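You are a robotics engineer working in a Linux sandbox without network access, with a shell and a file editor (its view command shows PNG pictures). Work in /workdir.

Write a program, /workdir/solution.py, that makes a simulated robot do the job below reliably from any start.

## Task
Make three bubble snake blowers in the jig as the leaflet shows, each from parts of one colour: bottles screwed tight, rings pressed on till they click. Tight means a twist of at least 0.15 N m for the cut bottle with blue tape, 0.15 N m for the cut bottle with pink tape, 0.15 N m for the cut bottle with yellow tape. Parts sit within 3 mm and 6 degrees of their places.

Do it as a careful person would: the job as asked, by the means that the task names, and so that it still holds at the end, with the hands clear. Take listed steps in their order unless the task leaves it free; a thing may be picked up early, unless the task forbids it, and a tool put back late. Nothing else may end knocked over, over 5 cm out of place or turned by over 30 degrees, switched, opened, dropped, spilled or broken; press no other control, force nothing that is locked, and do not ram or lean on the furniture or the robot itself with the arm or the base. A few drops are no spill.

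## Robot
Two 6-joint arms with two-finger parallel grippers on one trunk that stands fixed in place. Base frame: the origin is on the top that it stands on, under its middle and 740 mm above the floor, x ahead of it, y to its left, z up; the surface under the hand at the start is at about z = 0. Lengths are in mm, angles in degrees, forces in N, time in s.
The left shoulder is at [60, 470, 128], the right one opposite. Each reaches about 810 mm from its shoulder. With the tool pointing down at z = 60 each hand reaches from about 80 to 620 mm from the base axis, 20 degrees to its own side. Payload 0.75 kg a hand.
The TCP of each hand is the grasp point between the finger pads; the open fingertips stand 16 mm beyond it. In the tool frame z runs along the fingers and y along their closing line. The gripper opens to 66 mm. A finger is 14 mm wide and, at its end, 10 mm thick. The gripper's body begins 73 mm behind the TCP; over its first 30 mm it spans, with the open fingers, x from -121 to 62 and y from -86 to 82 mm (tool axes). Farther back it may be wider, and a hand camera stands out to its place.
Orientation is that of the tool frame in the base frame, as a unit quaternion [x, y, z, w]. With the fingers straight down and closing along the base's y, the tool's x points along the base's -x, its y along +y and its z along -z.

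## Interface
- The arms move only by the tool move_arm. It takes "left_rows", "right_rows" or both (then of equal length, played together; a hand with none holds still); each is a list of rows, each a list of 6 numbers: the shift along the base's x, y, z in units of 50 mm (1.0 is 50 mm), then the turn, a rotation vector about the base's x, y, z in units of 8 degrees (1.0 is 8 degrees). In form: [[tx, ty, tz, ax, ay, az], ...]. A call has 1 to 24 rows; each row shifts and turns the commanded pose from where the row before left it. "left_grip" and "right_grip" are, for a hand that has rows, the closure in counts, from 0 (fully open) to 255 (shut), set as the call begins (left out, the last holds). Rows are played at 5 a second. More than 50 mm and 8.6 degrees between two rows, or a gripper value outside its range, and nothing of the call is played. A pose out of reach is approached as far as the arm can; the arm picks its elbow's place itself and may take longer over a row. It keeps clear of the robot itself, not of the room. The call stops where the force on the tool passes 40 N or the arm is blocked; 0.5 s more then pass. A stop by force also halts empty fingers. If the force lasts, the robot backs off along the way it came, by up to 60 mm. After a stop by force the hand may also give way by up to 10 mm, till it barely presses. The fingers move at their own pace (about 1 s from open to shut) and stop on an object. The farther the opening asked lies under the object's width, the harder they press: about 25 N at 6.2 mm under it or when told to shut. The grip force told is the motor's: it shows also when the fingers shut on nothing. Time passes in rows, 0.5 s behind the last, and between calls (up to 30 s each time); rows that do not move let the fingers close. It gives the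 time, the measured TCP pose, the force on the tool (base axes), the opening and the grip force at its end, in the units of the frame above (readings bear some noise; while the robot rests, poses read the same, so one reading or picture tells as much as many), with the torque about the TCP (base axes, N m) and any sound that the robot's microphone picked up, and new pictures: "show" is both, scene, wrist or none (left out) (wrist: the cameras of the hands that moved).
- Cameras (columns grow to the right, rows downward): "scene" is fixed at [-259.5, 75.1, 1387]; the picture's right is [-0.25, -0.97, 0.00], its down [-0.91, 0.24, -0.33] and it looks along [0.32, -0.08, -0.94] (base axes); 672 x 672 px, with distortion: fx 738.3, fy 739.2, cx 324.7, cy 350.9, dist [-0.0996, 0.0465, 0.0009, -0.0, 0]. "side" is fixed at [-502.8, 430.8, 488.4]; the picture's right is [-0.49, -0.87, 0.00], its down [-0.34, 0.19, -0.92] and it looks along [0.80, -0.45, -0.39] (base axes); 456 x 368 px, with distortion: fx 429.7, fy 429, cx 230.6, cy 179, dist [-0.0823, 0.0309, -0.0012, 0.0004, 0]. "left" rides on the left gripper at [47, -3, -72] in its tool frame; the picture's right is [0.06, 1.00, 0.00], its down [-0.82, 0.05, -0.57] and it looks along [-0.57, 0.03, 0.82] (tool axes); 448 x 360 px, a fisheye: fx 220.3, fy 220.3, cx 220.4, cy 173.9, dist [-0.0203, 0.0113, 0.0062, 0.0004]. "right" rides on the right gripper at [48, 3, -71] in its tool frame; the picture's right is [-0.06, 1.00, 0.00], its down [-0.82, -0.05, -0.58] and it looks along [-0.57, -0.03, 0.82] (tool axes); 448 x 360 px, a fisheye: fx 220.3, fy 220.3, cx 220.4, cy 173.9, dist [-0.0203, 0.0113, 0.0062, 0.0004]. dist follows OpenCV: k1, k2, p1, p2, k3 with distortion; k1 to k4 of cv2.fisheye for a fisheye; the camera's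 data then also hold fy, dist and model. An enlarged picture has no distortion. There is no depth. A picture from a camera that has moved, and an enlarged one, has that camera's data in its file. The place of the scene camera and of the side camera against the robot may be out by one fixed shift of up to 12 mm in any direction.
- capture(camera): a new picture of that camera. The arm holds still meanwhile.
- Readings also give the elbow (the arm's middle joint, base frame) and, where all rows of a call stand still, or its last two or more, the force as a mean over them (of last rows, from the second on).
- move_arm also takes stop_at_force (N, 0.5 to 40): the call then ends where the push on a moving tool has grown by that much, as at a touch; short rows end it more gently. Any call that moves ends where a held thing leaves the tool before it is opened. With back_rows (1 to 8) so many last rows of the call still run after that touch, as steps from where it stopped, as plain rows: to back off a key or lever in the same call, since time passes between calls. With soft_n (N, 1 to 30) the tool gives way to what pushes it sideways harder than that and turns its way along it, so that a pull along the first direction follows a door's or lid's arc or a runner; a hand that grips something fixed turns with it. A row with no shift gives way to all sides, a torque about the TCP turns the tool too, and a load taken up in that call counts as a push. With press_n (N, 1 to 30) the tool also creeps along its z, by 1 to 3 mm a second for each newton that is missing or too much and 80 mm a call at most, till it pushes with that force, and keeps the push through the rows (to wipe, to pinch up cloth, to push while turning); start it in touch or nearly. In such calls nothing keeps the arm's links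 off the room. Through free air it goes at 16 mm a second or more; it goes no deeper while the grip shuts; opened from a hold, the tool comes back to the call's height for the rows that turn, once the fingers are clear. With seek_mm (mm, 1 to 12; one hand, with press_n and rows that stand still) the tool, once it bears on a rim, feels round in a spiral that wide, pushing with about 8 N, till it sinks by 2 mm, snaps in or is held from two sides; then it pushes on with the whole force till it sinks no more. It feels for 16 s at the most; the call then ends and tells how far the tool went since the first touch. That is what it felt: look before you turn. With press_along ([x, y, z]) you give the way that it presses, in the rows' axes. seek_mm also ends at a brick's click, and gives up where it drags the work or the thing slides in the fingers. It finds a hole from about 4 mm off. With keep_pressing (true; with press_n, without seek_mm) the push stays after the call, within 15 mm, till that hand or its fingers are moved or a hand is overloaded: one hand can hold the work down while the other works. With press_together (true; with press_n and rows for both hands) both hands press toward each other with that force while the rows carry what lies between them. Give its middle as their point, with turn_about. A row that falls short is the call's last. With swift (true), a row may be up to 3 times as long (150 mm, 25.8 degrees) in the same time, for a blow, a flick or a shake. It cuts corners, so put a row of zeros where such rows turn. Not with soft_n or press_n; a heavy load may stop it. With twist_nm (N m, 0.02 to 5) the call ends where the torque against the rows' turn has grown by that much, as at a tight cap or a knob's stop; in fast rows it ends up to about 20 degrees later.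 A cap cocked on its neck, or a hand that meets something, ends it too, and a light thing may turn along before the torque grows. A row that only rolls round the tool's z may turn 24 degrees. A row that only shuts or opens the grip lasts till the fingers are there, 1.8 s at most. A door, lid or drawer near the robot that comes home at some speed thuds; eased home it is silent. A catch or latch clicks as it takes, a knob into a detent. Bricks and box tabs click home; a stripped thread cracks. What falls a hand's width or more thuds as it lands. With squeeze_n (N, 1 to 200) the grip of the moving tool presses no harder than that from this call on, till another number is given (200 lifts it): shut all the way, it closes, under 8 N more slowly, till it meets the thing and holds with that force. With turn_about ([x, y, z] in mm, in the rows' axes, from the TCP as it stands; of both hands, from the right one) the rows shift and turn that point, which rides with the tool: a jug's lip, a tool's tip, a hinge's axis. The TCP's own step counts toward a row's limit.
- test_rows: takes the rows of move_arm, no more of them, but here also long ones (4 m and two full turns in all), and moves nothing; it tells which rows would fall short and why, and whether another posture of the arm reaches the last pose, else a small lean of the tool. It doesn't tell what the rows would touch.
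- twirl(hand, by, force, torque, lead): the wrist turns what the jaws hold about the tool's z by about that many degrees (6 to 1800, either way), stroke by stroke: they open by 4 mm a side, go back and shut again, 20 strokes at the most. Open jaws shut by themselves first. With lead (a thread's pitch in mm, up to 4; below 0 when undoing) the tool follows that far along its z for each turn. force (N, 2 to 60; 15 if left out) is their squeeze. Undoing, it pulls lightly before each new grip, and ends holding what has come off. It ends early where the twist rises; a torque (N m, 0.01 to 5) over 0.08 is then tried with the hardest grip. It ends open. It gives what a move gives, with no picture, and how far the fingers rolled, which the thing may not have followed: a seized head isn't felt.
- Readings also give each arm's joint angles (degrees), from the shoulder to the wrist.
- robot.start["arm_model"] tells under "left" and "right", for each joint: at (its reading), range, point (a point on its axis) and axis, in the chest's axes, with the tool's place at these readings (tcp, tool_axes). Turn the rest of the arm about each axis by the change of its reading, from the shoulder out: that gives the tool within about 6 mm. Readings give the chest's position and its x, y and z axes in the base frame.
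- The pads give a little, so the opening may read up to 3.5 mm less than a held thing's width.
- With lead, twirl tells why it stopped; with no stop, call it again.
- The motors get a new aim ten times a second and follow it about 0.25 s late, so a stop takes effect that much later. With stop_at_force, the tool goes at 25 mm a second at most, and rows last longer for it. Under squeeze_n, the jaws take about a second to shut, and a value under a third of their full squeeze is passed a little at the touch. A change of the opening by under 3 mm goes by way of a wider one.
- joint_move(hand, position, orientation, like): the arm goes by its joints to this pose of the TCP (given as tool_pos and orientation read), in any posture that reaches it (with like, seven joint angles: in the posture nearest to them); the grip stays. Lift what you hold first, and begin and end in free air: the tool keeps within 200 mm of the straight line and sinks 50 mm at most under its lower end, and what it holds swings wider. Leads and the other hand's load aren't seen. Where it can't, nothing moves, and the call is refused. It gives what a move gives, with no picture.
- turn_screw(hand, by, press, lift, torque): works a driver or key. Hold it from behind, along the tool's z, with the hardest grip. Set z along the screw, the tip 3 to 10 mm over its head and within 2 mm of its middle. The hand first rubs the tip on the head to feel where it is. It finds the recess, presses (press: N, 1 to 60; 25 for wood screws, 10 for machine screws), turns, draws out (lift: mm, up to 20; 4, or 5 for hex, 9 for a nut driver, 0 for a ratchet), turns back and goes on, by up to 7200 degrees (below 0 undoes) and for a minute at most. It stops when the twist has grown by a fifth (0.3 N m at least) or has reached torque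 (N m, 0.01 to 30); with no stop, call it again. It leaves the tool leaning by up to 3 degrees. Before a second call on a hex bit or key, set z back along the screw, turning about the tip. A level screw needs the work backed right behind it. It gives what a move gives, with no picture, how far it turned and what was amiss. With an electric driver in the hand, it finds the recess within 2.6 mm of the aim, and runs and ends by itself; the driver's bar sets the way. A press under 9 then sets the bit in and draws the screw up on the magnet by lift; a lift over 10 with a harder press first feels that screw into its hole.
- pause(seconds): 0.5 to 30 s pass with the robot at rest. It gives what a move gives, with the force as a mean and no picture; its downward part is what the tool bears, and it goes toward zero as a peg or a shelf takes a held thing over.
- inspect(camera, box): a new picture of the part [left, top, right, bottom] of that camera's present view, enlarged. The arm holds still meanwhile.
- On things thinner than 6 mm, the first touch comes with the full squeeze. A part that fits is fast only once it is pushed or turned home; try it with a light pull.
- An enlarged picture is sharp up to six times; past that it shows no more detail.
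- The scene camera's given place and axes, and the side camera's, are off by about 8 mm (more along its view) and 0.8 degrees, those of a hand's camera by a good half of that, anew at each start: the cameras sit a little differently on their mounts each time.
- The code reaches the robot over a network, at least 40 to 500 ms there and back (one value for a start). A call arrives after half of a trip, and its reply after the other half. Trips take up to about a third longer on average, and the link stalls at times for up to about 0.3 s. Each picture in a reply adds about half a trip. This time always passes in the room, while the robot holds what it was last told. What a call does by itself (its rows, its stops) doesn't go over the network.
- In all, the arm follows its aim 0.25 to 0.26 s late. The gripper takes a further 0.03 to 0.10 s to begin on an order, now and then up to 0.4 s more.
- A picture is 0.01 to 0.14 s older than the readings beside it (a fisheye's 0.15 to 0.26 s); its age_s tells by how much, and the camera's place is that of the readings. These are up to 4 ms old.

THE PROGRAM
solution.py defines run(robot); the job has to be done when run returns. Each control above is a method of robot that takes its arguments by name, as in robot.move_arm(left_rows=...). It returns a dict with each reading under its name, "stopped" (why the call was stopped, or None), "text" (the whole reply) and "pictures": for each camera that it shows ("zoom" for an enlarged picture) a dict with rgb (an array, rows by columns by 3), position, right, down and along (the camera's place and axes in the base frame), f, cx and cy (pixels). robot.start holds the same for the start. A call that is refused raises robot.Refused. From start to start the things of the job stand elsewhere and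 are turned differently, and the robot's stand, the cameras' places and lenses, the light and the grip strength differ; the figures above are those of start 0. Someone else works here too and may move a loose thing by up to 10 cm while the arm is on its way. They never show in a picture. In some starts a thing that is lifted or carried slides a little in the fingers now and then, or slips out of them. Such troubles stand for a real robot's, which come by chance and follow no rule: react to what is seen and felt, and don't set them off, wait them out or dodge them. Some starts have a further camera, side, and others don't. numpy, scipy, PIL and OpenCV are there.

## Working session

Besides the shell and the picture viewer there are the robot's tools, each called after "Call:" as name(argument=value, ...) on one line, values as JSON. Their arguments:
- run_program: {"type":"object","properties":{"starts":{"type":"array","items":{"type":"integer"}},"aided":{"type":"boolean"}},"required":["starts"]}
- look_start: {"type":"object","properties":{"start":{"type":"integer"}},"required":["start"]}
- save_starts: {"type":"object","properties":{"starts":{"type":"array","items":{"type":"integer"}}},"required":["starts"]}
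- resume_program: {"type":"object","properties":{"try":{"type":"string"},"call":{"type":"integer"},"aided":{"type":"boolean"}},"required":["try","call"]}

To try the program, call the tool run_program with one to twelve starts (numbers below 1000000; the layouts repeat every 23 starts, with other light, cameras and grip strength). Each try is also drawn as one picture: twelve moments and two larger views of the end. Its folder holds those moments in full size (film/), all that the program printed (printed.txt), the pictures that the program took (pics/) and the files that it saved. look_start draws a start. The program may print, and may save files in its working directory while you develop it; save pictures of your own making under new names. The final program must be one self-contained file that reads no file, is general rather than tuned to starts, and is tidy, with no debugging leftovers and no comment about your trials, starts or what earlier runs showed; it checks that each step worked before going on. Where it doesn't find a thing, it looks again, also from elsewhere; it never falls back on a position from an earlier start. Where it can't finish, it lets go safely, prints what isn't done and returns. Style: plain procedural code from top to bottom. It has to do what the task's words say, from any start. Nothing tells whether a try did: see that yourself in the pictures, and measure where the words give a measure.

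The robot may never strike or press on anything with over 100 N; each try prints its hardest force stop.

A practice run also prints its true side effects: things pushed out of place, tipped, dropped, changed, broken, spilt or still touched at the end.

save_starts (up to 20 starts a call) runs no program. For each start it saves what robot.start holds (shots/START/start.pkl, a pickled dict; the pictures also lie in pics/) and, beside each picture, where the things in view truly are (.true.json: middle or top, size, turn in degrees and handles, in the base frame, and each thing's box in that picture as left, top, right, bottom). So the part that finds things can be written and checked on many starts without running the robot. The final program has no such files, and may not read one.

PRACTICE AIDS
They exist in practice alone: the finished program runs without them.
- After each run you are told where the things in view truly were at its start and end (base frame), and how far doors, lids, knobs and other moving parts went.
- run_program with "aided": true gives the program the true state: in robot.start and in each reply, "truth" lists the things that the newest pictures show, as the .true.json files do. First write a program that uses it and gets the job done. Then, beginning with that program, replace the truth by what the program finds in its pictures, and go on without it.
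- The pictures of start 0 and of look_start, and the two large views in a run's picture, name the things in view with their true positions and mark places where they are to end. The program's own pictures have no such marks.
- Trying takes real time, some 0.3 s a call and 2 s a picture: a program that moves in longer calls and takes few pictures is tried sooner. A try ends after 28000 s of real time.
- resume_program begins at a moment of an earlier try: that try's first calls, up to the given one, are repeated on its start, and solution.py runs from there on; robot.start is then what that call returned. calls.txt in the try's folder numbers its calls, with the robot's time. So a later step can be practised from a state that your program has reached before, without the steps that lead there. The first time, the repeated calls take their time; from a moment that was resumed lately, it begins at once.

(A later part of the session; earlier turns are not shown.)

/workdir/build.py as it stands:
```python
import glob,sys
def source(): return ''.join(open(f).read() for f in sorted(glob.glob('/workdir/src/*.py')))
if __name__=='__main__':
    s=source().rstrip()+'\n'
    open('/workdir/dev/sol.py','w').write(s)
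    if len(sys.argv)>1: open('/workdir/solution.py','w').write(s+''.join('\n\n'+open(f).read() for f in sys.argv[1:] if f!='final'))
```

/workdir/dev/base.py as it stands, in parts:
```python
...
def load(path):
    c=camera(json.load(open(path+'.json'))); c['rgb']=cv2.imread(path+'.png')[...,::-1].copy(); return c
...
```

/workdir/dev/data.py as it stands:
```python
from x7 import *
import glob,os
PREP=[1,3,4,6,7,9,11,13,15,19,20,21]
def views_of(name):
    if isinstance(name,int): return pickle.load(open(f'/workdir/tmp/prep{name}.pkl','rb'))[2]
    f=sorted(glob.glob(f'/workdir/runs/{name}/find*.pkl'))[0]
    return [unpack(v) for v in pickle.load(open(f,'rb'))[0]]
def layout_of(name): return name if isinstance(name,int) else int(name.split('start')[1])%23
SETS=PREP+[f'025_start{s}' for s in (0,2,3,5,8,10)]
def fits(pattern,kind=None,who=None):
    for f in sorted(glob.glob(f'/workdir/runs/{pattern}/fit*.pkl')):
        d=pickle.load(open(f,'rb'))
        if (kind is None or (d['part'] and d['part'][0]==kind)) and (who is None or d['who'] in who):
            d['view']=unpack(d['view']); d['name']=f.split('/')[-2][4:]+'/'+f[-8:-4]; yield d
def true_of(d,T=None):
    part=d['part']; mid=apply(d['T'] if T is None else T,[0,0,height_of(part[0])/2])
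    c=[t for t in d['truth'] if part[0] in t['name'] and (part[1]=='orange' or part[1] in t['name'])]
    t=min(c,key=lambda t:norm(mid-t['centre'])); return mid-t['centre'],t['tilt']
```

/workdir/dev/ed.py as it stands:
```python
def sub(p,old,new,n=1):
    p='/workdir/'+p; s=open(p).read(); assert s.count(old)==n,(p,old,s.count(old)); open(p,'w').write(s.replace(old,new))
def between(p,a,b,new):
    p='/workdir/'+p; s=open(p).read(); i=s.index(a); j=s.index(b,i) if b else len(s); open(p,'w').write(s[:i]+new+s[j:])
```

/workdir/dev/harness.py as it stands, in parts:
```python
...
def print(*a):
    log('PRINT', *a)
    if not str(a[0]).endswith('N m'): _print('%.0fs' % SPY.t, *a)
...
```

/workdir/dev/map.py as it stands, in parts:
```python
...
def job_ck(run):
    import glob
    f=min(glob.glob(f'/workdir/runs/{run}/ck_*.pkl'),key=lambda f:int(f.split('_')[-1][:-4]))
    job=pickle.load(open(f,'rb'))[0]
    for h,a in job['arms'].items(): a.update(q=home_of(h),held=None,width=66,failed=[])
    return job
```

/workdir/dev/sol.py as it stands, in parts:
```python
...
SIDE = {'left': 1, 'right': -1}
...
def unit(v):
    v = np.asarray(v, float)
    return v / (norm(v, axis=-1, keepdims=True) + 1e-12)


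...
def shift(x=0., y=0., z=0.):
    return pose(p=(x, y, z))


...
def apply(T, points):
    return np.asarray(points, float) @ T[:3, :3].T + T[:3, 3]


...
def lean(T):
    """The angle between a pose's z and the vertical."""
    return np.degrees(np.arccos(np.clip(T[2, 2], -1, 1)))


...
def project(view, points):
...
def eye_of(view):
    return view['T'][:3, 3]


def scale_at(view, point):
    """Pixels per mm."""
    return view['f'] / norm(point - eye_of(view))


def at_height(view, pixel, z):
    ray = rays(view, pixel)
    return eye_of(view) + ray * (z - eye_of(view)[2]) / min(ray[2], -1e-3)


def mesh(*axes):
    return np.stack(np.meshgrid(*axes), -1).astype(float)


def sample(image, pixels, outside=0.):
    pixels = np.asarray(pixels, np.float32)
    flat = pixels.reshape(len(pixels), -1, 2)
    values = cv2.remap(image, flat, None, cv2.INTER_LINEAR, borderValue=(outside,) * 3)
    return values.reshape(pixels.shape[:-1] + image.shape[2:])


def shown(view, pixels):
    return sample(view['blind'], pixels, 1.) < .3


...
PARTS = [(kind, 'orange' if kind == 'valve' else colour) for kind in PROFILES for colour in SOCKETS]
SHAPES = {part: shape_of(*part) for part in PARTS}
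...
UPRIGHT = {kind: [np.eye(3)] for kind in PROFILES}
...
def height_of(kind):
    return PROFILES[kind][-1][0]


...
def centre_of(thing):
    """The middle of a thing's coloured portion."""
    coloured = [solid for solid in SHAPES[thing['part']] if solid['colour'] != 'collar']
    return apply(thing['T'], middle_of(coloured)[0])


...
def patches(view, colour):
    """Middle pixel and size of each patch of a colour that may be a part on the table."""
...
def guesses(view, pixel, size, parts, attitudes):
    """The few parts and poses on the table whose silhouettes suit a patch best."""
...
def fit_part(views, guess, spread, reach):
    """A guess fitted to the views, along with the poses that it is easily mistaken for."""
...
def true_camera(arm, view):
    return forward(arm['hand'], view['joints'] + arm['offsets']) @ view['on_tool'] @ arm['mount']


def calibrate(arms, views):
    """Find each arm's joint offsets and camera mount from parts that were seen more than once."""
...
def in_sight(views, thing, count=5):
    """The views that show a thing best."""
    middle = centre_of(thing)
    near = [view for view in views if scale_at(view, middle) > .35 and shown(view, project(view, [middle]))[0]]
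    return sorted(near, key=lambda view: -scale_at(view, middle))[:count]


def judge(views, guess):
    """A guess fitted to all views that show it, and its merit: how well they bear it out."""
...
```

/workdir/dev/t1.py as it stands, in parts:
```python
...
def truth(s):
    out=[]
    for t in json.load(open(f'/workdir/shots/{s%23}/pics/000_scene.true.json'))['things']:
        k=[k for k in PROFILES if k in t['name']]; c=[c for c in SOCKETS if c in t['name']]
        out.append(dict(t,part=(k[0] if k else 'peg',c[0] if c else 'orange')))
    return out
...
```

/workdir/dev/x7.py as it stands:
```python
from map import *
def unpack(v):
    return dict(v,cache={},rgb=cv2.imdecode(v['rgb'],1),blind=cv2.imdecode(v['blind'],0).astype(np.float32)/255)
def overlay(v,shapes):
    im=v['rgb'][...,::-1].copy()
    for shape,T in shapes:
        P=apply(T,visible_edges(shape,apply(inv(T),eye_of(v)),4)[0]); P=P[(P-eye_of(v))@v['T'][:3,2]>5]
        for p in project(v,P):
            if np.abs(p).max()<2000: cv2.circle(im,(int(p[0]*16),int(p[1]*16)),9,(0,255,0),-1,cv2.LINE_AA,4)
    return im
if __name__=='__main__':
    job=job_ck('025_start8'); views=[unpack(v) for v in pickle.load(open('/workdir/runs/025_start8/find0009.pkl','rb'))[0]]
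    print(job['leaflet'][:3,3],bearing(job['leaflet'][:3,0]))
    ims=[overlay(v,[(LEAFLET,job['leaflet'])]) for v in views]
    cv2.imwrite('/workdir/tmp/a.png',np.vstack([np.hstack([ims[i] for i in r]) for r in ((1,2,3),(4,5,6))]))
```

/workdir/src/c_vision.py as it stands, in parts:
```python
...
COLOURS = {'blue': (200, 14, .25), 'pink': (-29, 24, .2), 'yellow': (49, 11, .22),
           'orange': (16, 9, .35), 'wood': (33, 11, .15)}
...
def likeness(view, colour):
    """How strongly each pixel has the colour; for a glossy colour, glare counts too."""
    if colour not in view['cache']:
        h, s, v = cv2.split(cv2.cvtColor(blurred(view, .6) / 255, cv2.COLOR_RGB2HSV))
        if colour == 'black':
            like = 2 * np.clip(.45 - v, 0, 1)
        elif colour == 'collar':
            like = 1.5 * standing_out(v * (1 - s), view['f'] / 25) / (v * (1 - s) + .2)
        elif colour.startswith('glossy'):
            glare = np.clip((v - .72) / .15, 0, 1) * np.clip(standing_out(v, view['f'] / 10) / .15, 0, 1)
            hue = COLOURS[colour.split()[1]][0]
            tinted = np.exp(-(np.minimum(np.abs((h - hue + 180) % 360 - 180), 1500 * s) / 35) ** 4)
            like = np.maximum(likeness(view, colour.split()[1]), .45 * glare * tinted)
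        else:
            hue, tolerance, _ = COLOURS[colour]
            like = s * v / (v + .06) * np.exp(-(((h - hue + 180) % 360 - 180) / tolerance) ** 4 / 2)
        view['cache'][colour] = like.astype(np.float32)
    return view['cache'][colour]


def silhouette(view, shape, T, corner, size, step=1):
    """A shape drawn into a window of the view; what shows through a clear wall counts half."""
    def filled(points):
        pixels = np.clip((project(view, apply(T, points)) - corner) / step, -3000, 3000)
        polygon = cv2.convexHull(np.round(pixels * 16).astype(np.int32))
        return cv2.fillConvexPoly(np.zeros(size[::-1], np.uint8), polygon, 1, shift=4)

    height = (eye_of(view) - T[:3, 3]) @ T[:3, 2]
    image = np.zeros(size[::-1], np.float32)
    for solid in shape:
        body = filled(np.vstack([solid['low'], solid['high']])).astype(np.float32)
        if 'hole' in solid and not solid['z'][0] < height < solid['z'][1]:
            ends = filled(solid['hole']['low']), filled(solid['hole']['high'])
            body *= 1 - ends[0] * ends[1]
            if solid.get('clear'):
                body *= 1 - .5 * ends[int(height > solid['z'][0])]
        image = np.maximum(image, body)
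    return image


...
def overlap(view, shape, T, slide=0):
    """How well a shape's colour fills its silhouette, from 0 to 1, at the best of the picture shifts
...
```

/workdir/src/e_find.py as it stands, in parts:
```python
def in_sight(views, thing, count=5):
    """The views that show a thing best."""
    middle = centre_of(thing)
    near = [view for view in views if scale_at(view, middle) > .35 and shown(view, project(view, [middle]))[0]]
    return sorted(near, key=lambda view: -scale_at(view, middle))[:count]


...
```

View /workdir/tmp/m.png

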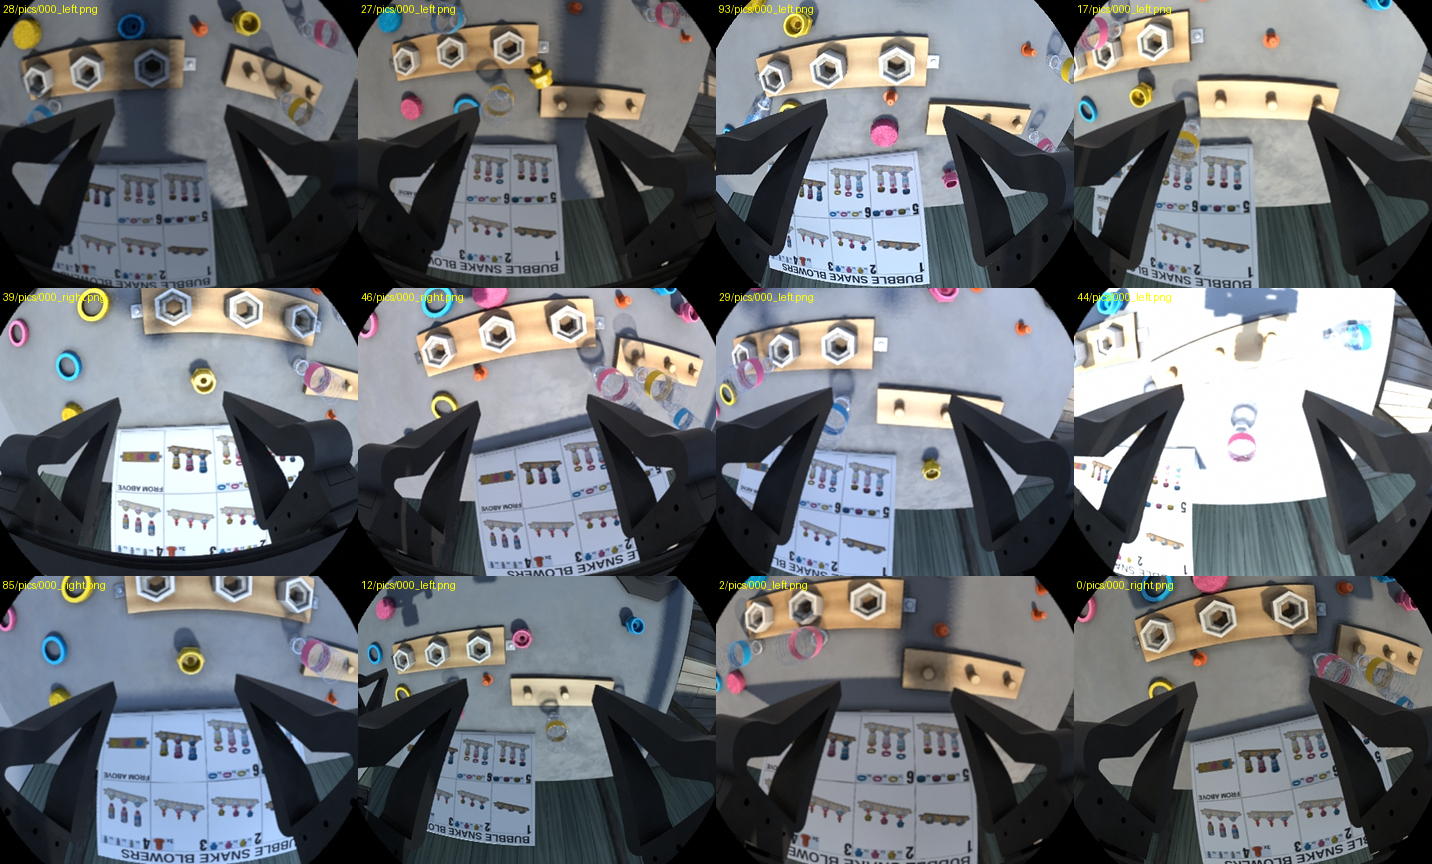

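```bash
cd /workdir && cat dev/t2.py dev/map.py | head -70; for d in runs/02[5-7]* runs/031*; do echo $d $(grep -m2 FOUND $d/log.txt | python3 -c "
import sys,re
for l in sys.stdin:
    ms=[float(x) for x in re.findall(r' m(\d\.\d+)',l)]; print(len(ms),'min %.2f'%min(ms) if ms else '',end=' | ')
") $(grep -m1 calibrated $d/log.txt | cut -c1-28); done
```

```text
from t1 import *
def report(s,found,lim=1.15):
    th=truth(s); out=[]; used=[]
    mid=lambda g: apply(g['T'],[0,0,height_of(g['part'][0])/2])
    for t in th:
        if t['part'][0]=='peg': continue
        c=[g for g in found if g['part']==t['part']]
        g=min(c,key=lambda g:norm(mid(g)-t['centre'])) if c else None
        if g is None or norm(mid(g)-t['centre'])>18: out.append(f"MISS {t['part']} {t['centre']} tilt {t['tilt']}"); continue
        used.append(id(g))
        if abs(t['tilt']-lean(g['T']))>5 or g['merit']<lim: out.append(f"{t['part']} err {mid(g)-t['centre']} tilt {t['tilt']}/{lean(g['T']):.0f} merit {g['merit']:.2f} sup {g['support']:.2f} {np.round(g['matches'],2).tolist()}")
    out+=[f"FALSE {g['part']} {mid(g)} tilt {lean(g['T']):.0f} merit {g['merit']:.2f} sup {g['support']:.2f} {np.round(g['matches'],2).tolist()}" for g in found if id(g) not in used]
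    return out
if __name__=='__main__':
  for s in map(int,sys.argv[1:]):
    log,arms,views=pickle.load(open(f'/workdir/tmp/prep{s}.pkl','rb'))
    J,B,L=pickle.load(open(f'/workdir/tmp/furn{s}.pkl','rb'))
    t0=time.time(); found=find_parts(views,PARTS,[])
    print(s,'%.0fs'%(time.time()-t0),*report(s,found,1.05),sep='\n    ',flush=True)
    pickle.dump(found,open(f'/workdir/tmp/found{s}.pkl','wb'))
from t1 import *
COL={'blue':(255,120,0),'pink':(180,80,255),'yellow':(0,200,220),'orange':(0,90,255)}
def draw(job,name,extra=None):
    im=np.full((760,1300,3),255,np.uint8); px=lambda p:(int(650-p[1]),int(700-p[0]))
    for p in job['furniture']: cv2.circle(im,px(p),1,(int(200-min(p[2],200)),)*3,-1)
    for t in job['things']:
        for p in apply(t['T'],SKINS[t['part'][0]][:,:3]): cv2.circle(im,px(p),1,COL[t['part'][1]],-1)
        cv2.putText(im,t['part'][0][0],px(centre_of(t)),0,.5,(0,0,0),1)
    for p in extra if extra is not None else []: cv2.circle(im,px(p),2,(0,160,0),-1)
    cv2.imwrite(name,im)
def job_of(s):
    log,arms,views=pickle.load(open(f'/workdir/tmp/prep{s}.pkl','rb'))
    J,B,L=pickle.load(open(f'/workdir/tmp/furn{s}.pkl','rb'))
    things=[dict(t,socket=None,T=tidied(t['T'])) for t in pickle.load(open(f'/workdir/tmp/found{s}.pkl','rb'))]
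    job={'arms':arms,'things':things,'jig':J,'peg board':B,'leaflet':L}; job['furniture']=furniture_skin(job)
    for h,a in arms.items(): a.update(q=home_of(h),held=None,width=66,failed=[])
    return job
if __name__=='__main__':
    for s in sys.argv[1:]: draw(job_of(int(s)),f'/workdir/tmp/m{s}.png')
def job_ck(run):
    import glob
    f=min(glob.glob(f'/workdir/runs/{run}/ck_*.pkl'),key=lambda f:int(f.split('_')[-1][:-4]))
    job=pickle.load(open(f,'rb'))[0]
    for h,a in job['arms'].items(): a.update(q=home_of(h),held=None,width=66,failed=[])
    return job
runs/025_start0 15 min 1.11 | calibrated [22, 31] [arr
runs/025_start10 14 min 1.18 | 15 min 0.92 | calibrated [19, 14] [arr
runs/025_start2 15 min 0.97 | calibrated [24, 17] [arr
runs/025_start3 14 min 1.18 | 15 min 1.09 | calibrated [20, 19] [arr
runs/025_start5 15 min 0.93 | 14 min 1.03 | calibrated [14, 19] [arr
runs/025_start8 14 min 0.90 | 15 min 0.86 | calibrated [25, 17] [arr
runs/026_start12 15 min 1.01 | calibrated [17, 13] [arr
runs/026_start14 15 min 0.90 | 13 min 0.89 | calibrated [20, 13] [arr
runs/026_start16 15 min 1.05 | 1 min 1.30 | calibrated [14, 19] [arr
runs/026_start17 15 min 1.16 | calibrated [21, 20] [arr
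runs/026_start18 15 min 0.86 | calibrated [16, 24] [arr
runs/026_start22 14 min 1.04 | 15 min 0.95 | calibrated [18, 16] [arr
runs/027_start24 15 min 1.03 | 1 min 1.60 | calibrated [13, 23] [arr
runs/027_start26 14 min 1.17 | 15 min 1.04 | calibrated [23, 19] [arr
runs/027_start27 15 min 1.11 | calibrated [14, 17] [arr
runs/027_start30 15 min 0.99 | 1 min 1.54 | calibrated [23, 18] [arr
runs/027_start32 15 min 1.10 | calibrated [16, 20] [arr
runs/027_start36 14 min 0.97 | 14 min 0.88 | calibrated [18, 18] [arr
runs/027_start38 14 min 1.14 | 15 min 1.03 | calibrated [23, 13] [arr
runs/027_start42 15 min 0.93 | calibrated [20, 15] [arr
runs/031_start23 15 min 0.95 | 1 min 1.63 | calibrated [22, 28] [arr
runs/031_start25 15 min 1.15 | calibrated [25, 18] [arr
runs/031_start26 14 min 1.17 | 15 min 1.03 | calibrated [21, 20] [arr
runs/031_start28 15 min 1.03 | 1 min 1.63 | calibrated [13, 16] [arr
runs/031_start29 14 min 1.01 | 15 min 0.98 | calibrated [12, 26] [arr
runs/031_start31 15 min 1.04 | calibrated [27, 21] [arr
runs/031_start34 15 min 0.87 | calibrated [21, 12] [arr
runs/031_start36 14 min 0.97 | 14 min 0.89 | calibrated [18, 14] [arr
runs/031_start43 15 min 1.11 | 15 min 1.09 | calibrated [18, 16] [arr
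runs/031_start44 11 min 0.92 | 10 min 0.89 | calibrated [0, 25] [arra
```

```bash
cd /workdir && cat dev/t1.py | head -30; cat > dev/t13.py <<'E'
from data import *
def rep(s,found,lim):
    th=truth(s); out=[]; used=[]
    mid=lambda g: apply(g['T'],[0,0,height_of(g['part'][0])/2])
    for t in th:
        if t['part'][0]=='peg': continue
        c=[g for g in found if g['part']==t['part']]
        g=min(c,key=lambda g:norm(mid(g)-t['centre'])) if c else None
        if g is None or norm(mid(g)-t['centre'])>18: out.append(f"MISS {'-'.join(t['part'])} {np.array(t['centre']).astype(int)} t{t['tilt']}"); continue
        used.append(id(g))
        if abs(t['tilt']-lean(g['T']))>5 or g['merit']<lim or norm(mid(g)-t['centre'])>9: out.append(f"{'-'.join(t['part'])} {np.array(t['centre']).astype(int)} err {(mid(g)-t['centre']).round().astype(int)} t{t['tilt']}/{lean(g['T']):.0f} m{g['merit']:.2f} s{g['support']:.2f}")
    out+=[f"FALSE {'-'.join(g['part'])} {mid(g).astype(int)} t{lean(g['T']):.0f} m{g['merit']:.2f} s{g['support']:.2f}" for g in found if id(g) not in used]
    return out
if __name__=='__main__':
    for d in sorted(glob.glob('/workdir/runs/'+sys.argv[1])):
        f=d+'/find0009.pkl'
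        if not os.path.exists(f): continue
        v,w,k,r=pickle.load(open(f,'rb'))
        print(d[-11:],'L%d'%layout_of(d),*rep(layout_of(d),r,1.1),sep=' | ')
E
cd dev && OMP_NUM_THREADS=1 python3 t13.py '02[567]*'; OMP_NUM_THREADS=1 python3 t13.py '031*'
```

```text
import sys,pickle,json,time; sys.path.insert(0,'/workdir/dev')
from sol import *
np.set_printoptions(precision=1,suppress=True,linewidth=200)
def truth(s):
    out=[]
    for t in json.load(open(f'/workdir/shots/{s%23}/pics/000_scene.true.json'))['things']:
        k=[k for k in PROFILES if k in t['name']]; c=[c for c in SOCKETS if c in t['name']]
        out.append(dict(t,part=(k[0] if k else 'peg',c[0] if c else 'orange')))
    return out
def prep(s,run='009'):
    log=pickle.load(open(f'/workdir/runs/{run}_start{s}/log.pkl','rb'))
    arms={h:dict(hand=h,offsets=np.zeros(6),mount=np.eye(4)) for h in SIDE}; views=[]
    for h,a in arms.items():
        vs=[hand_view(a,r,r['pictures'][h]) for r in log]; find_fingers(a,vs)
        for v in vs: mask_fingers(a,v)
        views+=vs
    n=calibrate(arms,views)
    return log,arms,views,n
if __name__=='__main__':
  for s in map(int,sys.argv[1:]):
    t0=time.time(); log,arms,views,n=prep(s); t1=time.time()-t0; th=truth(s); E=[]
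    for v in views:
        for g in sightings(v):
            p=at_height(v,project(v,centre_of(g)),height_of(g['part'][0])/2)
            e=min((p[:2]-t['centre'][:2] for t in th if t['part']==g['part']),key=norm); E.append(e)
    E=np.array(E); d=norm(E,axis=1)
    print(s,'%.0fs'%t1,n,'bad',(d>15).sum(),'mean',E[d<15].mean(0),'err',np.percentile(d[d<15],[50,90,100]),*[a['offsets'] for a in arms.values()],flush=True)
    for v in views: v['cache']={}
    pickle.dump((log,arms,views),open(f'/workdir/tmp/prep{s}.pkl','wb'))
/025_start0 | L0
025_start10 | L10 | MISS bottle-pink [367 465  58] t0
/025_start2 | L2 | bottle-yellow [233 316  58] err [-7 -2 -3] t0/0 m0.97 s0.39
/025_start3 | L3 | MISS bottle-pink [344 366  58] t0
/025_start5 | L5 | hood-pink [ 102 -599   11] err [ 8 -5 -5] t0/0 m1.67 s0.82 | bottle-pink [200 288  58] err [-2  2  0] t0/0 m0.93 s0.42
/025_start8 | L8 | bottle-blue [134 127  58] err [ 0  0 -1] t0/0 m0.90 s0.30 | MISS bottle-pink [224 233  58] t0 | bottle-yellow [362 103  58] err [ 2 -2 -1] t0/0 m1.09 s0.38
026_start12 | L12 | valve-orange [ 13 299  13] err [-9 -1 -2] t0/0 m1.42 s0.89 | bottle-blue [458 452  58] err [-5 -2 -3] t0/0 m1.01 s0.34 | bottle-pink [438  33  58] err [-5  0 -3] t0/0 m1.07 s0.40 | bottle-yellow [488 270  58] err [-5  0 -3] t0/0 m1.01 s0.37
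026_start14 | L14 | mouthpiece-blue [406 489  22] err [-10  -2  -1] t0/0 m1.41 s0.78 | valve-orange [249 236  13] err [-10   1   0] t0/0 m1.51 s0.70 | hood-blue [ 121 -175   11] err [-9  2 -1] t0/0 m1.67 s0.83 | mouthpiece-pink [451 100  22] err [-10   0   0] t0/0 m1.57 s0.70 | valve-orange [288 293  13] err [-10   0   0] t0/0 m1.61 s0.81 | hood-pink [ 505 -233   11] err [-10   2  -1] t0/0 m1.62 s0.77 | mouthpiece-yellow [157 310  22] err [-11   0  -1] t0/0 m1.48 s0.66 | valve-orange [236 496  13] err [-9 -3  0] t0/0 m1.62 s0.84 | hood-yellow [ 207 -294   11] err [-9  1  0] t0/0 m1.69 s0.83 | bottle-blue [210 -20  58] err [-10   2  -2] t0/0 m1.11 s0.41 | ring-blue [431  -8   7] err [-12   1   0] t0/0 m1.35 s0.62 | bottle-pink [201 128  58] err [-9  1 -2] t0/0 m1.18 s0.45 | ring-pink [ 334 -459    7] err [-11   1  -5] t0/0 m1.40 s0.72 | bottle-yellow [410 263  72] err [-8 -1 -2] t0/0 m0.90 s0.30 | ring-yellow [ 221 -145    7] err [-10   1  -1] t0/0 m1.48 s0.71
026_start16 | L16 | bottle-blue [290 348  58] err [ 1 -1 -2] t0/0 m1.07 s0.46 | bottle-pink [342  86  58] err [ 1 -1 -3] t0/0 m1.05 s0.39
026_start17 | L17
026_start18 | L18 | bottle-blue [199  40  58] err [-3  3 -2] t0/0 m1.02 s0.37 | bottle-yellow [474 320  58] err [-6  6 -4] t0/0 m0.86 s0.30
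026_start22 | L22 | bottle-pink [189 209  58] err [ 3 -2 -2] t0/0 m1.04 s0.45 | MISS bottle-yellow [299 498  58] t0
027_start24 | L1 | mouthpiece-pink [580 142  22] err [11  3 -6] t0/0 m1.43 s0.61 | ring-blue [ 442 -455    7] err [ 9  3 -2] t0/0 m1.39 s0.70 | bottle-pink [451 361  58] err [ 7  3 -4] t0/0 m1.06 s0.40 | bottle-yellow [259 333  58] err [ 6  2 -2] t0/0 m1.03 s0.43
027_start26 | L3 | MISS bottle-pink [344 366  58] t0
027_start27 | L4
027_start30 | L7 | bottle-blue [ 447 -139   58] err [-2  3 -2] t0/0 m0.99 s0.37 | bottle-pink [194 272  58] err [-5  1 -2] t0/0 m1.05 s0.38 | bottle-yellow [265 286  24] err [-5  0  0] t90/91 m1.09 s0.41
027_start32 | L9
027_start36 | L13 | mouthpiece-blue [517 365  22] err [ 7 -7  1] t0/0 m1.43 s0.60 | mouthpiece-yellow [536 207  22] err [ 8 -9 -3] t0/0 m1.23 s0.54 | valve-orange [395 368  13] err [ 7 -6  1] t0/0 m1.64 s0.83 | hood-yellow [ 248 -590   11] err [-7 -6  0] t0/0 m1.70 s0.84 | bottle-blue [ 340 -153   70] err [ 0 -5 -1] t0/0 m0.97 s0.34 | ring-blue [ 367 -547    7] err [-7 -8 -2] t0/0 m1.37 s0.70 | MISS bottle-yellow [147 209  58] t0
027_start38 | L15 | MISS bottle-pink [334 391  58] t0
027_start42 | L19 | bottle-yellow [490 480  58] err [ 0  0 -4] t0/0 m0.93 s0.43
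031_start23 | L0 | bottle-blue [488 256  58] err [ 0  5 -1] t0/0 m0.95 s0.38 | bottle-yellow [398 143  72] err [ 1  3 -2] t0/0 m0.98 s0.34
031_start25 | L2
031_start26 | L3 | MISS bottle-pink [344 366  58] t0
031_start28 | L5 | bottle-pink [200 288  58] err [-3  1  0] t0/0 m1.03 s0.39 | bottle-yellow [348 261  72] err [ 2  3 -3] t0/0 m1.09 s0.41
031_start29 | L6 | bottle-blue [414  50  58] err [-3 -1 -2] t0/0 m1.01 s0.37 | bottle-pink [329 -92  70] err [-4  2 -1] t0/0 m1.06 s0.38 | MISS bottle-yellow [132 184  58] t0
031_start31 | L8 | bottle-blue [134 127  58] err [ 1 -2 -3] t0/0 m1.04 s0.40 | bottle-pink [224 233  58] err [ 2 -1 -1] t0/0 m1.09 s0.47 | bottle-yellow [362 103  58] err [ 1 -3 -1] t0/0 m1.04 s0.36
031_start34 | L11 | bottle-blue [269 -41  70] err [-1 -1 -1] t0/0 m1.09 s0.43 | bottle-yellow [469 346  72] err [ 0 -1 -2] t0/0 m0.87 s0.27
031_start36 | L13 | mouthpiece-blue [517 365  22] err [ 8 -7  0] t0/0 m1.42 s0.60 | mouthpiece-yellow [536 207  22] err [ 6 -7 -1] t0/0 m1.25 s0.57 | hood-yellow [ 248 -590   11] err [-8 -5  0] t0/0 m1.68 s0.82 | bottle-blue [ 340 -153   70] err [ 0 -5 -1] t0/0 m0.97 s0.34 | ring-blue [ 367 -547    7] err [-7 -7 -2] t0/0 m1.36 s0.69 | MISS bottle-yellow [147 209  58] t0
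031_start43 | L20
031_start44 | L21 | MISS mouthpiece-pink [150 333  22] t0 | MISS mouthpiece-yellow [ 178 -207   22] t0 | valve-orange [176 115  13] err [1 1 0] t0/0 m0.97 s0.37 | MISS bottle-blue [305 435  24] t90 | MISS bottle-pink [497 240  58] t0 | MISS bottle-yellow [443  66  58] t0 | FALSE mouthpiece-pink [158 305  34] t0 m0.92 s0.30
```

```bash
cd /workdir && cat > dev/t14.py <<'E'
from data import *
import subprocess
def crops(run,file,part):
    views=[unpack(v) for v in pickle.load(open(f'/workdir/runs/{run}/{file}.pkl','rb'))[0]]
    t=[t for t in truth(layout_of(run)) if t['part']==part][0]
    g=dict(part=part,T=shift(*t['centre'])@shift(z=-height_of(part[0])/2))
    th=judge(views,g); print(run,part,'merit %.2f sup %.2f'%(th['merit'],th.get('support',0)),len(views))
    ims=[]
    for v in in_sight(views,g,8):
        m=overlap(v,SHAPES[part],th['T'],2); c=project(v,centre_of(th)); r=45*scale_at(v,centre_of(th))
        px=c+mesh(np.linspace(-r,r,150),np.linspace(-r,r,150))
        im=sample(v['rgb'][...,::-1].copy(),px); lk=sample(likeness(v,part[1]),px)/COLOURS[part[1]][2]*128*shown(v,px)
        lk=cv2.cvtColor(np.clip(lk,0,255).astype(np.uint8),cv2.COLOR_GRAY2BGR); lk[~shown(v,px)]=(0,0,90)
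        cv2.putText(lk,'%.2f s%.2f'%(m[0],m[2]),(2,14),0,.5,(0,255,0))
        ims.append(np.vstack([im,lk]))
    ims+=[np.zeros((300,150,3),np.uint8)]*(8-len(ims))
    return np.hstack(ims)
if __name__=='__main__':
    cv2.imwrite('/workdir/tmp/m.png',np.vstack([crops('031_start36','find0019',('bottle','yellow')),crops('031_start26','find0009',('bottle','pink')),crops('031_start29','find0009',('bottle','yellow')),crops('031_start34','find0009',('bottle','yellow'))]))
E
cd dev && OMP_NUM_THREADS=1 python3 t14.py
```

```text
031_start36 ('bottle', 'yellow') merit 0.89 sup 0.26 28
031_start26 ('bottle', 'pink') merit 0.86 sup 0.32 14
031_start29 ('bottle', 'yellow') merit 0.57 sup 0.29 14
031_start34 ('bottle', 'yellow') merit 0.87 sup 0.27 14
```

View /workdir/tmp/m.png

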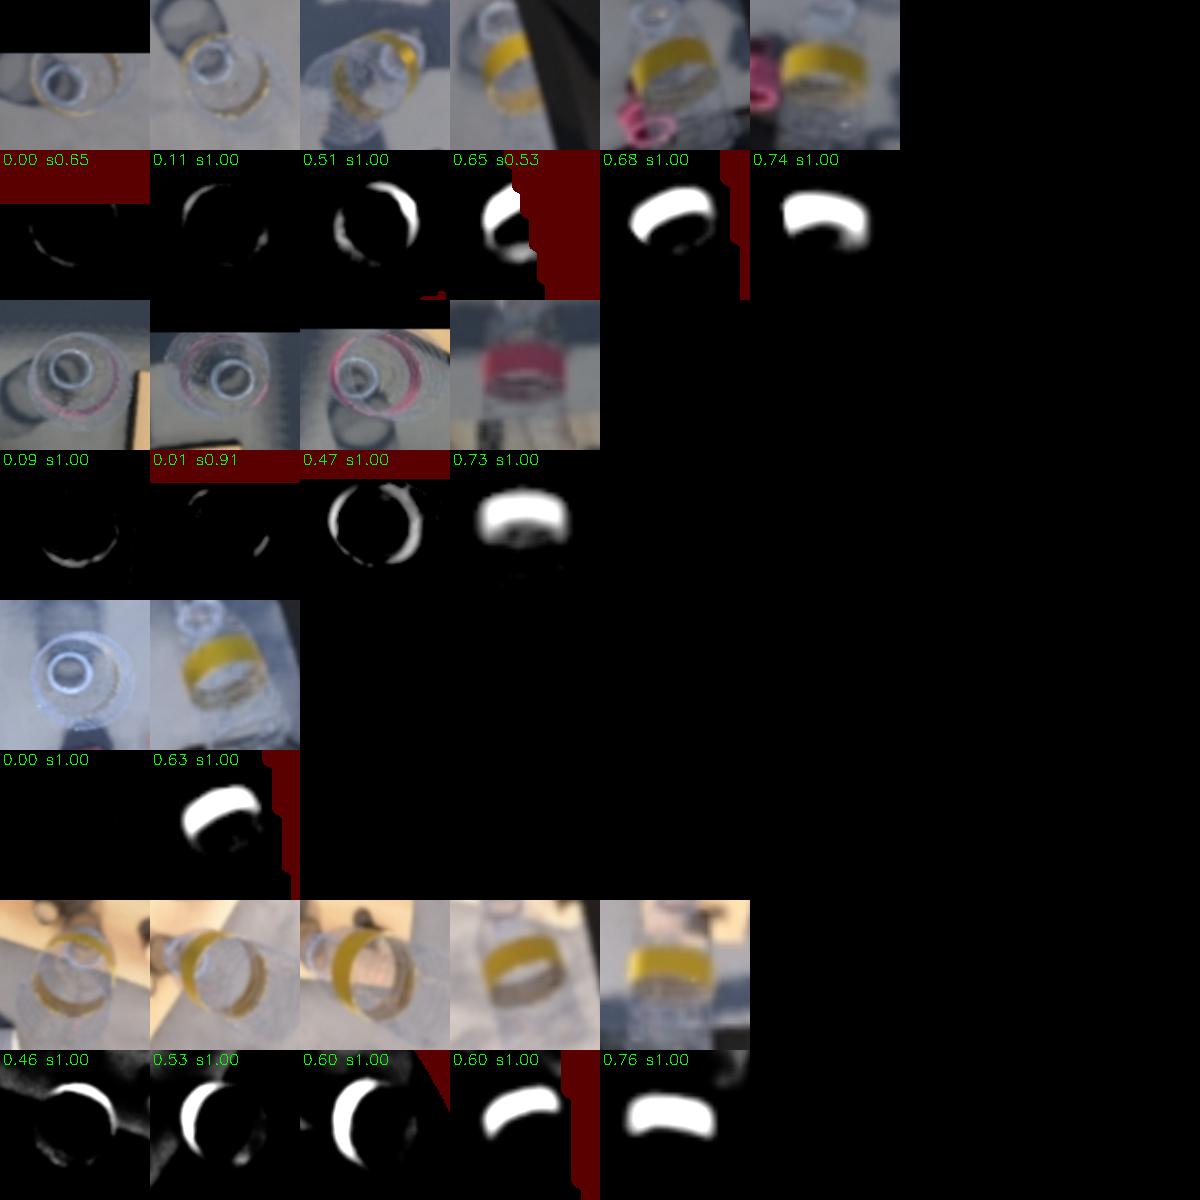

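```bash
cd /workdir && cat dev/t11.py | head -14; cat > dev/t15.py <<'E'
import sys,types
from data import *
from t13 import rep
sys.path.insert(0,'/workdir'); import build
def variant(subs):
    s=build.source()
    for a,b in subs:
        assert a in s,a; s=s.replace(a,b)
    m=types.ModuleType('v'); exec(s,m.__dict__); return m
def sets():
    seen=set()
    for d in sorted(glob.glob('/workdir/runs/0[23]*/find0009.pkl')):
        s=d.split('/')[-2].split('start')[1]
        if s not in seen and s!='44': seen.add(s); yield d.split('/')[-2]
def true_things(L):
    return [t for t in truth(L) if t['part'][0]!='peg']
V={'base':[],
 'a':[("near = [view for view in views if scale_at(view, middle) > .35 and shown(view, project(view, [middle]))[0]]","near = [view for view in views if scale_at(view, middle) > .35 and shown(view, project(view, [middle]))[0] and (thing['part'][0] != 'bottle' or abs(unit(middle - eye_of(view)) @ thing['T'][:3, 2]) < .94)]")]}
V['b']=V['a']+[("body *= 1 - .5 * ends","body *= 1 - .7 * ends")]
V['c']=V['a']+[("body *= 1 - .5 * ends","body *= 1 - .85 * ends")]
if __name__=='__main__':
    M={k:variant(V[k]) for k in sys.argv[1:]}; R={k:[] for k in M}; names=[]
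    for run in sets():
        views=views_of(run)
        for t in true_things(layout_of(run)):
            if t['part'][0]=='bottle' and t['tilt']<3:
                g=dict(part=t['part'],T=shift(*t['centre'][:2],0)); names.append((run,t['part'][1]))
                for k,m in M.items():
                    th=m.judge(views,g); R[k].append((th['merit'],th.get('support',0)))
    for k in M:
        a=np.array(R[k]); print(k,np.percentile(a[:,0],[0,5,10,25,50,90]).round(2).tolist(),[ (names[i],round(a[i,0],2)) for i in np.argsort(a[:,0])[:5]])
E
cd dev && (OMP_NUM_THREADS=1 python3 t15.py base a & OMP_NUM_THREADS=1 python3 t15.py b c; wait)
```

```text
from data import *
import sol,inspect
# in-hand fits re-run with patched source: lean error statistics
def variant(*pairs):
    src=open('/workdir/dev/sol.py').read()
    for a,b in pairs: assert a in src,a; src=src.replace(a,b)
    g={}; exec(src,g); return g
def closely(g,d):
    v=dict(d['view'],cache={}); shape=g['SHAPES'][d['part']]; best,merit=None,.34
    starts=d['starts']
    for s in starts[:9]:
        T,sup=g['fit']([v],shape,s,d['spread'],6); sc=(g['overlap'](v,shape,T)[0]+sup)/2
        if sc>merit: best,merit=T,sc+.02
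        if s is starts[0]: first=T
b [0.0, 0.94, 0.98, 1.06, 1.15, 1.25] [(('026_start22', 'yellow'), np.float64(0.0)), (('025_start8', 'pink'), np.float64(0.8)), (('025_start10', 'pink'), np.float64(0.9)), (('026_start18', 'yellow'), np.float64(0.93)), (('031_start34', 'yellow'), np.float64(0.95))]
c [0.0, 0.97, 1.0, 1.08, 1.17, 1.24] [(('026_start22', 'yellow'), np.float64(0.0)), (('025_start8', 'pink'), np.float64(0.84)), (('025_start10', 'pink'), np.float64(0.89)), (('026_start18', 'yellow'), np.float64(0.96)), (('026_start12', 'blue'), np.float64(0.97))]
base [0.57, 0.66, 0.84, 0.97, 1.09, 1.19] [(('031_start29', 'yellow'), np.float64(0.57)), (('025_start10', 'pink'), np.float64(0.58)), (('026_start22', 'yellow'), np.float64(0.59)), (('027_start36', 'yellow'), np.float64(0.62)), (('027_start38', 'pink'), np.float64(0.72))]
a [0.0, 0.87, 0.91, 1.0, 1.1, 1.21] [(('026_start22', 'yellow'), np.float64(0.0)), (('025_start8', 'pink'), np.float64(0.74)), (('026_start18', 'yellow'), np.float64(0.85)), (('031_start34', 'yellow'), np.float64(0.87)), (('025_start10', 'pink'), np.float64(0.88))]
```

```bash
cd /workdir && python3 - <<'E'
import sys; sys.path.insert(0,'dev')
from ed import *
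sub('src/e_find.py','''    """The views that show a thing best."""
    middle = centre_of(thing)
    near = [view for view in views if scale_at(view, middle) > .35 and shown(view, project(view, [middle]))[0]]
''','''    """The views that show a thing best. Seen along its axis, a bottle's tape is too thin to tell."""
    middle = centre_of(thing)
    near = [view for view in views if scale_at(view, middle) > .35 and shown(view, project(view, [middle]))[0]]
    if thing['part'][0] == 'bottle':
        near = [view for view in near if abs(unit(middle - eye_of(view)) @ thing['T'][:3, 2]) < .94]
''',1)
sub('src/c_vision.py',"body *= 1 - .5 * ends","body *= 1 - .85 * ends",1)
sub('src/c_vision.py',"what shows through a clear wall counts half","what shows through a clear wall counts little",1)
E
python3 build.py; cat > dev/t16.py <<'E'
from t15 import *
raw=pickle.load(open('/workdir/runs/031_start44/find0009.pkl','rb'))[0]
A=("like = s * v / (v + .06) * np.exp(-(((h - hue + 180) % 360 - 180) / tolerance) ** 4 / 2)","like = s * v / (v + .06) * np.exp(-(((h - hue + 180) % 360 - 180) / (tolerance + KK * (v > .97) * (s > .3))) ** 4 / 2)")
for k in (0,8,14):
    m=variant([(A[0],A[1].replace('KK',str(k)))])
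    views=[unpack(v) for v in raw if v['hand']=='left']; out=[]
    for view in views:
        for colour in ('blue','pink','yellow','orange'):
            parts = sorted({part for part in PARTS if part[1] == colour})
            for pixel, size in m.patches(view, colour):
                best = m.guesses(view, pixel, size, parts, UPRIGHT)[:1]
                if best and best[0]['part'][0]!='bottle':
                    th=m.fit_part([view], best[0], [25, 25, 12, 3, 3, 20], 5); mt,_,si=m.overlap(view,SHAPES[th['part']],th['T'])
                    out.append('%s-%s %s g%.2f m%.2f s%.1f'%(th['part'][0][:2],colour[0],centre_of(th)[:2].astype(int),best[0]['match'],mt,si))
    print(k,*out,sep=' | ')
views=[unpack(v) for v in raw if v['hand']=='left']
cv2.imwrite('/workdir/tmp/m.png',np.vstack([np.hstack([ (v['rgb'][...,::-1]*(1-.5*v['blind'][...,None])).astype(np.uint8) for v in (views+views)[i:i+4]]) for i in (0,4)]))
E
cd dev; OMP_NUM_THREADS=1 python3 t16.py
```

```text
0 | mo-b [310 414] g0.46 m0.39 s0.4 | mo-b [225 -22] g0.63 m0.60 s1.0 | mo-b [224 -15] g0.76 m0.76 s0.7 | mo-p [121 308] g0.57 m0.62 s1.0 | va-o [138 150] g0.56 m0.58 s1.0 | mo-b [220  -7] g0.63 m0.61 s1.0 | mo-b [220  -6] g0.66 m0.61 s1.0 | ri-p [604  57] g0.49 m0.36 s1.0 | ri-p [ 470 -311] g0.57 m0.49 s1.0 | ri-p [ 470 -311] g0.61 m0.49 s1.0 | ri-y [627  16] g0.46 m0.40 s0.9 | mo-y [ 158 -268] g0.87 m0.87 s1.0 | va-o [157  83] g0.60 m0.62 s1.0 | va-o [ 358 -276] g0.51 m0.54 s1.0 | mo-b [234 -43] g0.83 m0.87 s1.0 | mo-p [141 297] g0.67 m0.72 s1.0 | va-o [170  66] g0.46 m0.50 s1.0 | ri-b [305 418] g0.44 m0.43 s0.9 | mo-p [145 299] g0.69 m0.75 s1.0
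8 | mo-b [320 430] g0.48 m0.45 s0.5 | mo-b [310 414] g0.48 m0.42 s0.4 | mo-b [225 -22] g0.87 m0.89 s1.0 | mo-b [223 -14] g0.88 m0.88 s0.7 | mo-p [121 310] g0.57 m0.64 s1.0 | va-o [138 150] g0.58 m0.60 s1.0 | mo-b [219 -12] g0.89 m0.88 s1.0 | ri-p [604  57] g0.49 m0.36 s1.0 | ri-p [ 470 -311] g0.57 m0.49 s1.0 | ri-p [ 470 -311] g0.61 m0.49 s1.0 | ri-y [627  16] g0.46 m0.40 s0.9 | mo-y [ 159 -265] g0.89 m0.89 s1.0 | va-o [157  83] g0.60 m0.62 s1.0 | va-o [ 358 -274] g0.56 m0.59 s1.0 | mo-b [235 -39] g0.91 m0.93 s1.0 | mo-p [141 297] g0.67 m0.73 s1.0 | va-o [170  65] g0.57 m0.61 s1.0 | ri-b [305 418] g0.43 m0.43 s0.9 | ri-b [305 418] g0.43 m0.43 s0.9 | mo-p [145 299] g0.69 m0.75 s1.0
14 | mo-b [321 430] g0.48 m0.45 s0.5 | mo-b [310 414] g0.48 m0.41 s0.4 | mo-b [225 -22] g0.89 m0.90 s1.0 | mo-b [224 -15] g0.90 m0.90 s0.6 | mo-p [121 308] g0.57 m0.62 s1.0 | va-o [138 150] g0.59 m0.60 s1.0 | mo-b [219 -12] g0.91 m0.91 s1.0 | ri-p [604  57] g0.49 m0.36 s1.0 | ri-p [ 470 -311] g0.57 m0.49 s1.0 | ri-p [ 470 -311] g0.61 m0.49 s1.0 | ri-y [627  16] g0.46 m0.40 s0.9 | mo-y [ 158 -267] g0.89 m0.89 s1.0 | va-o [139 146] g0.41 m0.44 s1.0 | va-o [157  83] g0.60 m0.62 s1.0 | va-o [ 358 -273] g0.58 m0.61 s1.0 | mo-b [235 -39] g0.91 m0.94 s1.0 | mo-p [141 297] g0.67 m0.73 s1.0 | va-o [171  66] g0.58 m0.63 s1.0 | ri-b [313 426] g0.43 m0.43 s0.7 | ho-b [299 428] g0.41 m0.36 s1.0 | mo-p [145 299] g0.70 m0.75 s1.0
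```

View /workdir/tmp/m.png

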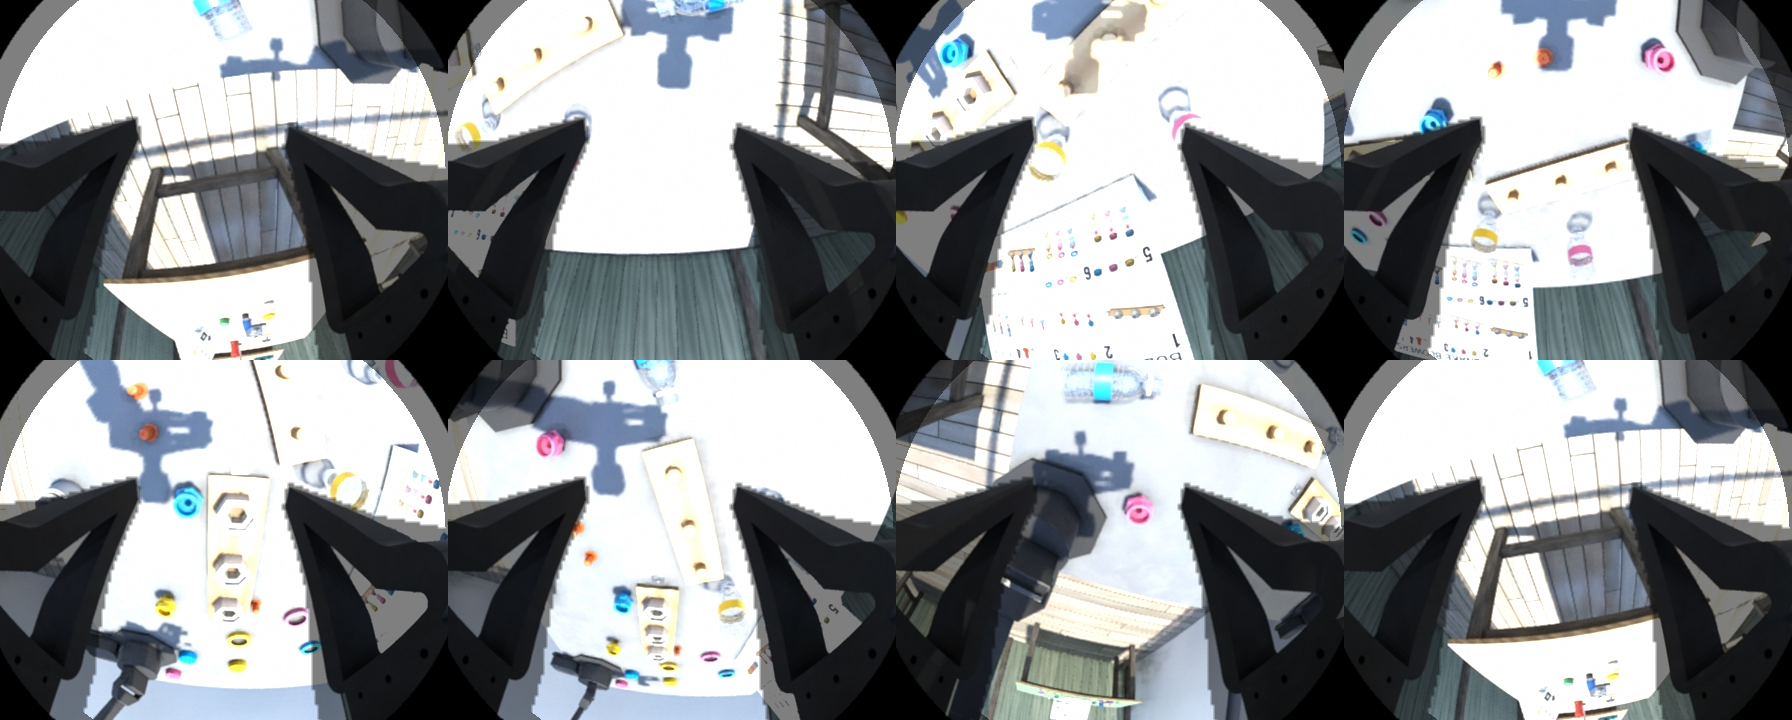

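```bash
cd /workdir && cat > dev/t17.py <<'E'
from t15 import *
A=("like = s * v / (v + .06) * np.exp(-(((h - hue + 180) % 360 - 180) / tolerance) ** 4 / 2)","like = s * v / (v + .06) * np.exp(-(((h - hue + 180) % 360 - 180) / (tolerance + 10 * (v > .97) * (s > .3))) ** 4 / 2)")
G=[("for gate in (45, 20, 8):","for gate in (100, 45, 20, 8):"),("together = same & (norm(points[:, None] - points, axis=-1) < gate)","together = same & (norm(points[:, None] - points, axis=-1) < np.where([s['part'][0] == 'valve' for s in seen], min(gate, 30), gate))")]
TH=[("if match > .75 and sight > .9:","if match > .66 and sight > .9:"),("best[0]['match'] > .6 and","best[0]['match'] > .55 and")]
VV={'base':[],'new':[A]+G+TH}
m=variant(VV[sys.argv[1]])
def recal(m,run):
    arms=job_ck(run)['arms']; views=views_of(run)
    for a in arms.values(): a.update(offsets=np.zeros(6),mount=np.eye(4))
    for v in views: v['T']=m.true_camera(arms[v['hand']],v)
    n=m.calibrate(arms,views)
    return arms,views,n
if __name__=='__main__':
  for run in ['031_start44']+list(sets()):
    arms,views,n=recal(m,run); th=truth(layout_of(run)); E={h:[] for h in SIDE}
    for v in views:
        for t in th:
            if t['part'][0] in('mouthpiece','hood','valve') and t['tilt']<3:
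                g=dict(part=t['part'],T=shift(*t['centre'][:2],0))
                if in_sight([v],g) and scale_at(v,centre_of(g))>.5:
                    mt,off,si=overlap(v,SHAPES[t['part']],g['T'],22*scale_at(v,centre_of(g)))
                    if mt>.6 and si>.9: E[v['hand']].append((at_height(v,project(v,centre_of(g))+off,centre_of(g)[2])-centre_of(g))[:2])
    al=np.vstack([e for e in E.values() if len(e)]); mean=np.median(al,0)
    print(run[4:],n,mean.round(),*[np.percentile(norm(np.array(e)-mean,axis=1),[50,90]).round(1) if len(e) else None for e in E.values()],flush=True)
E
cd dev; (OMP_NUM_THREADS=1 python3 t17.py base > ../tmp/a.txt & OMP_NUM_THREADS=1 python3 t17.py new > ../tmp/b.txt; wait); paste ../tmp/a.txt ../tmp/b.txt | column -t -s$'\t'
```

```text
bash: column: command not found
```

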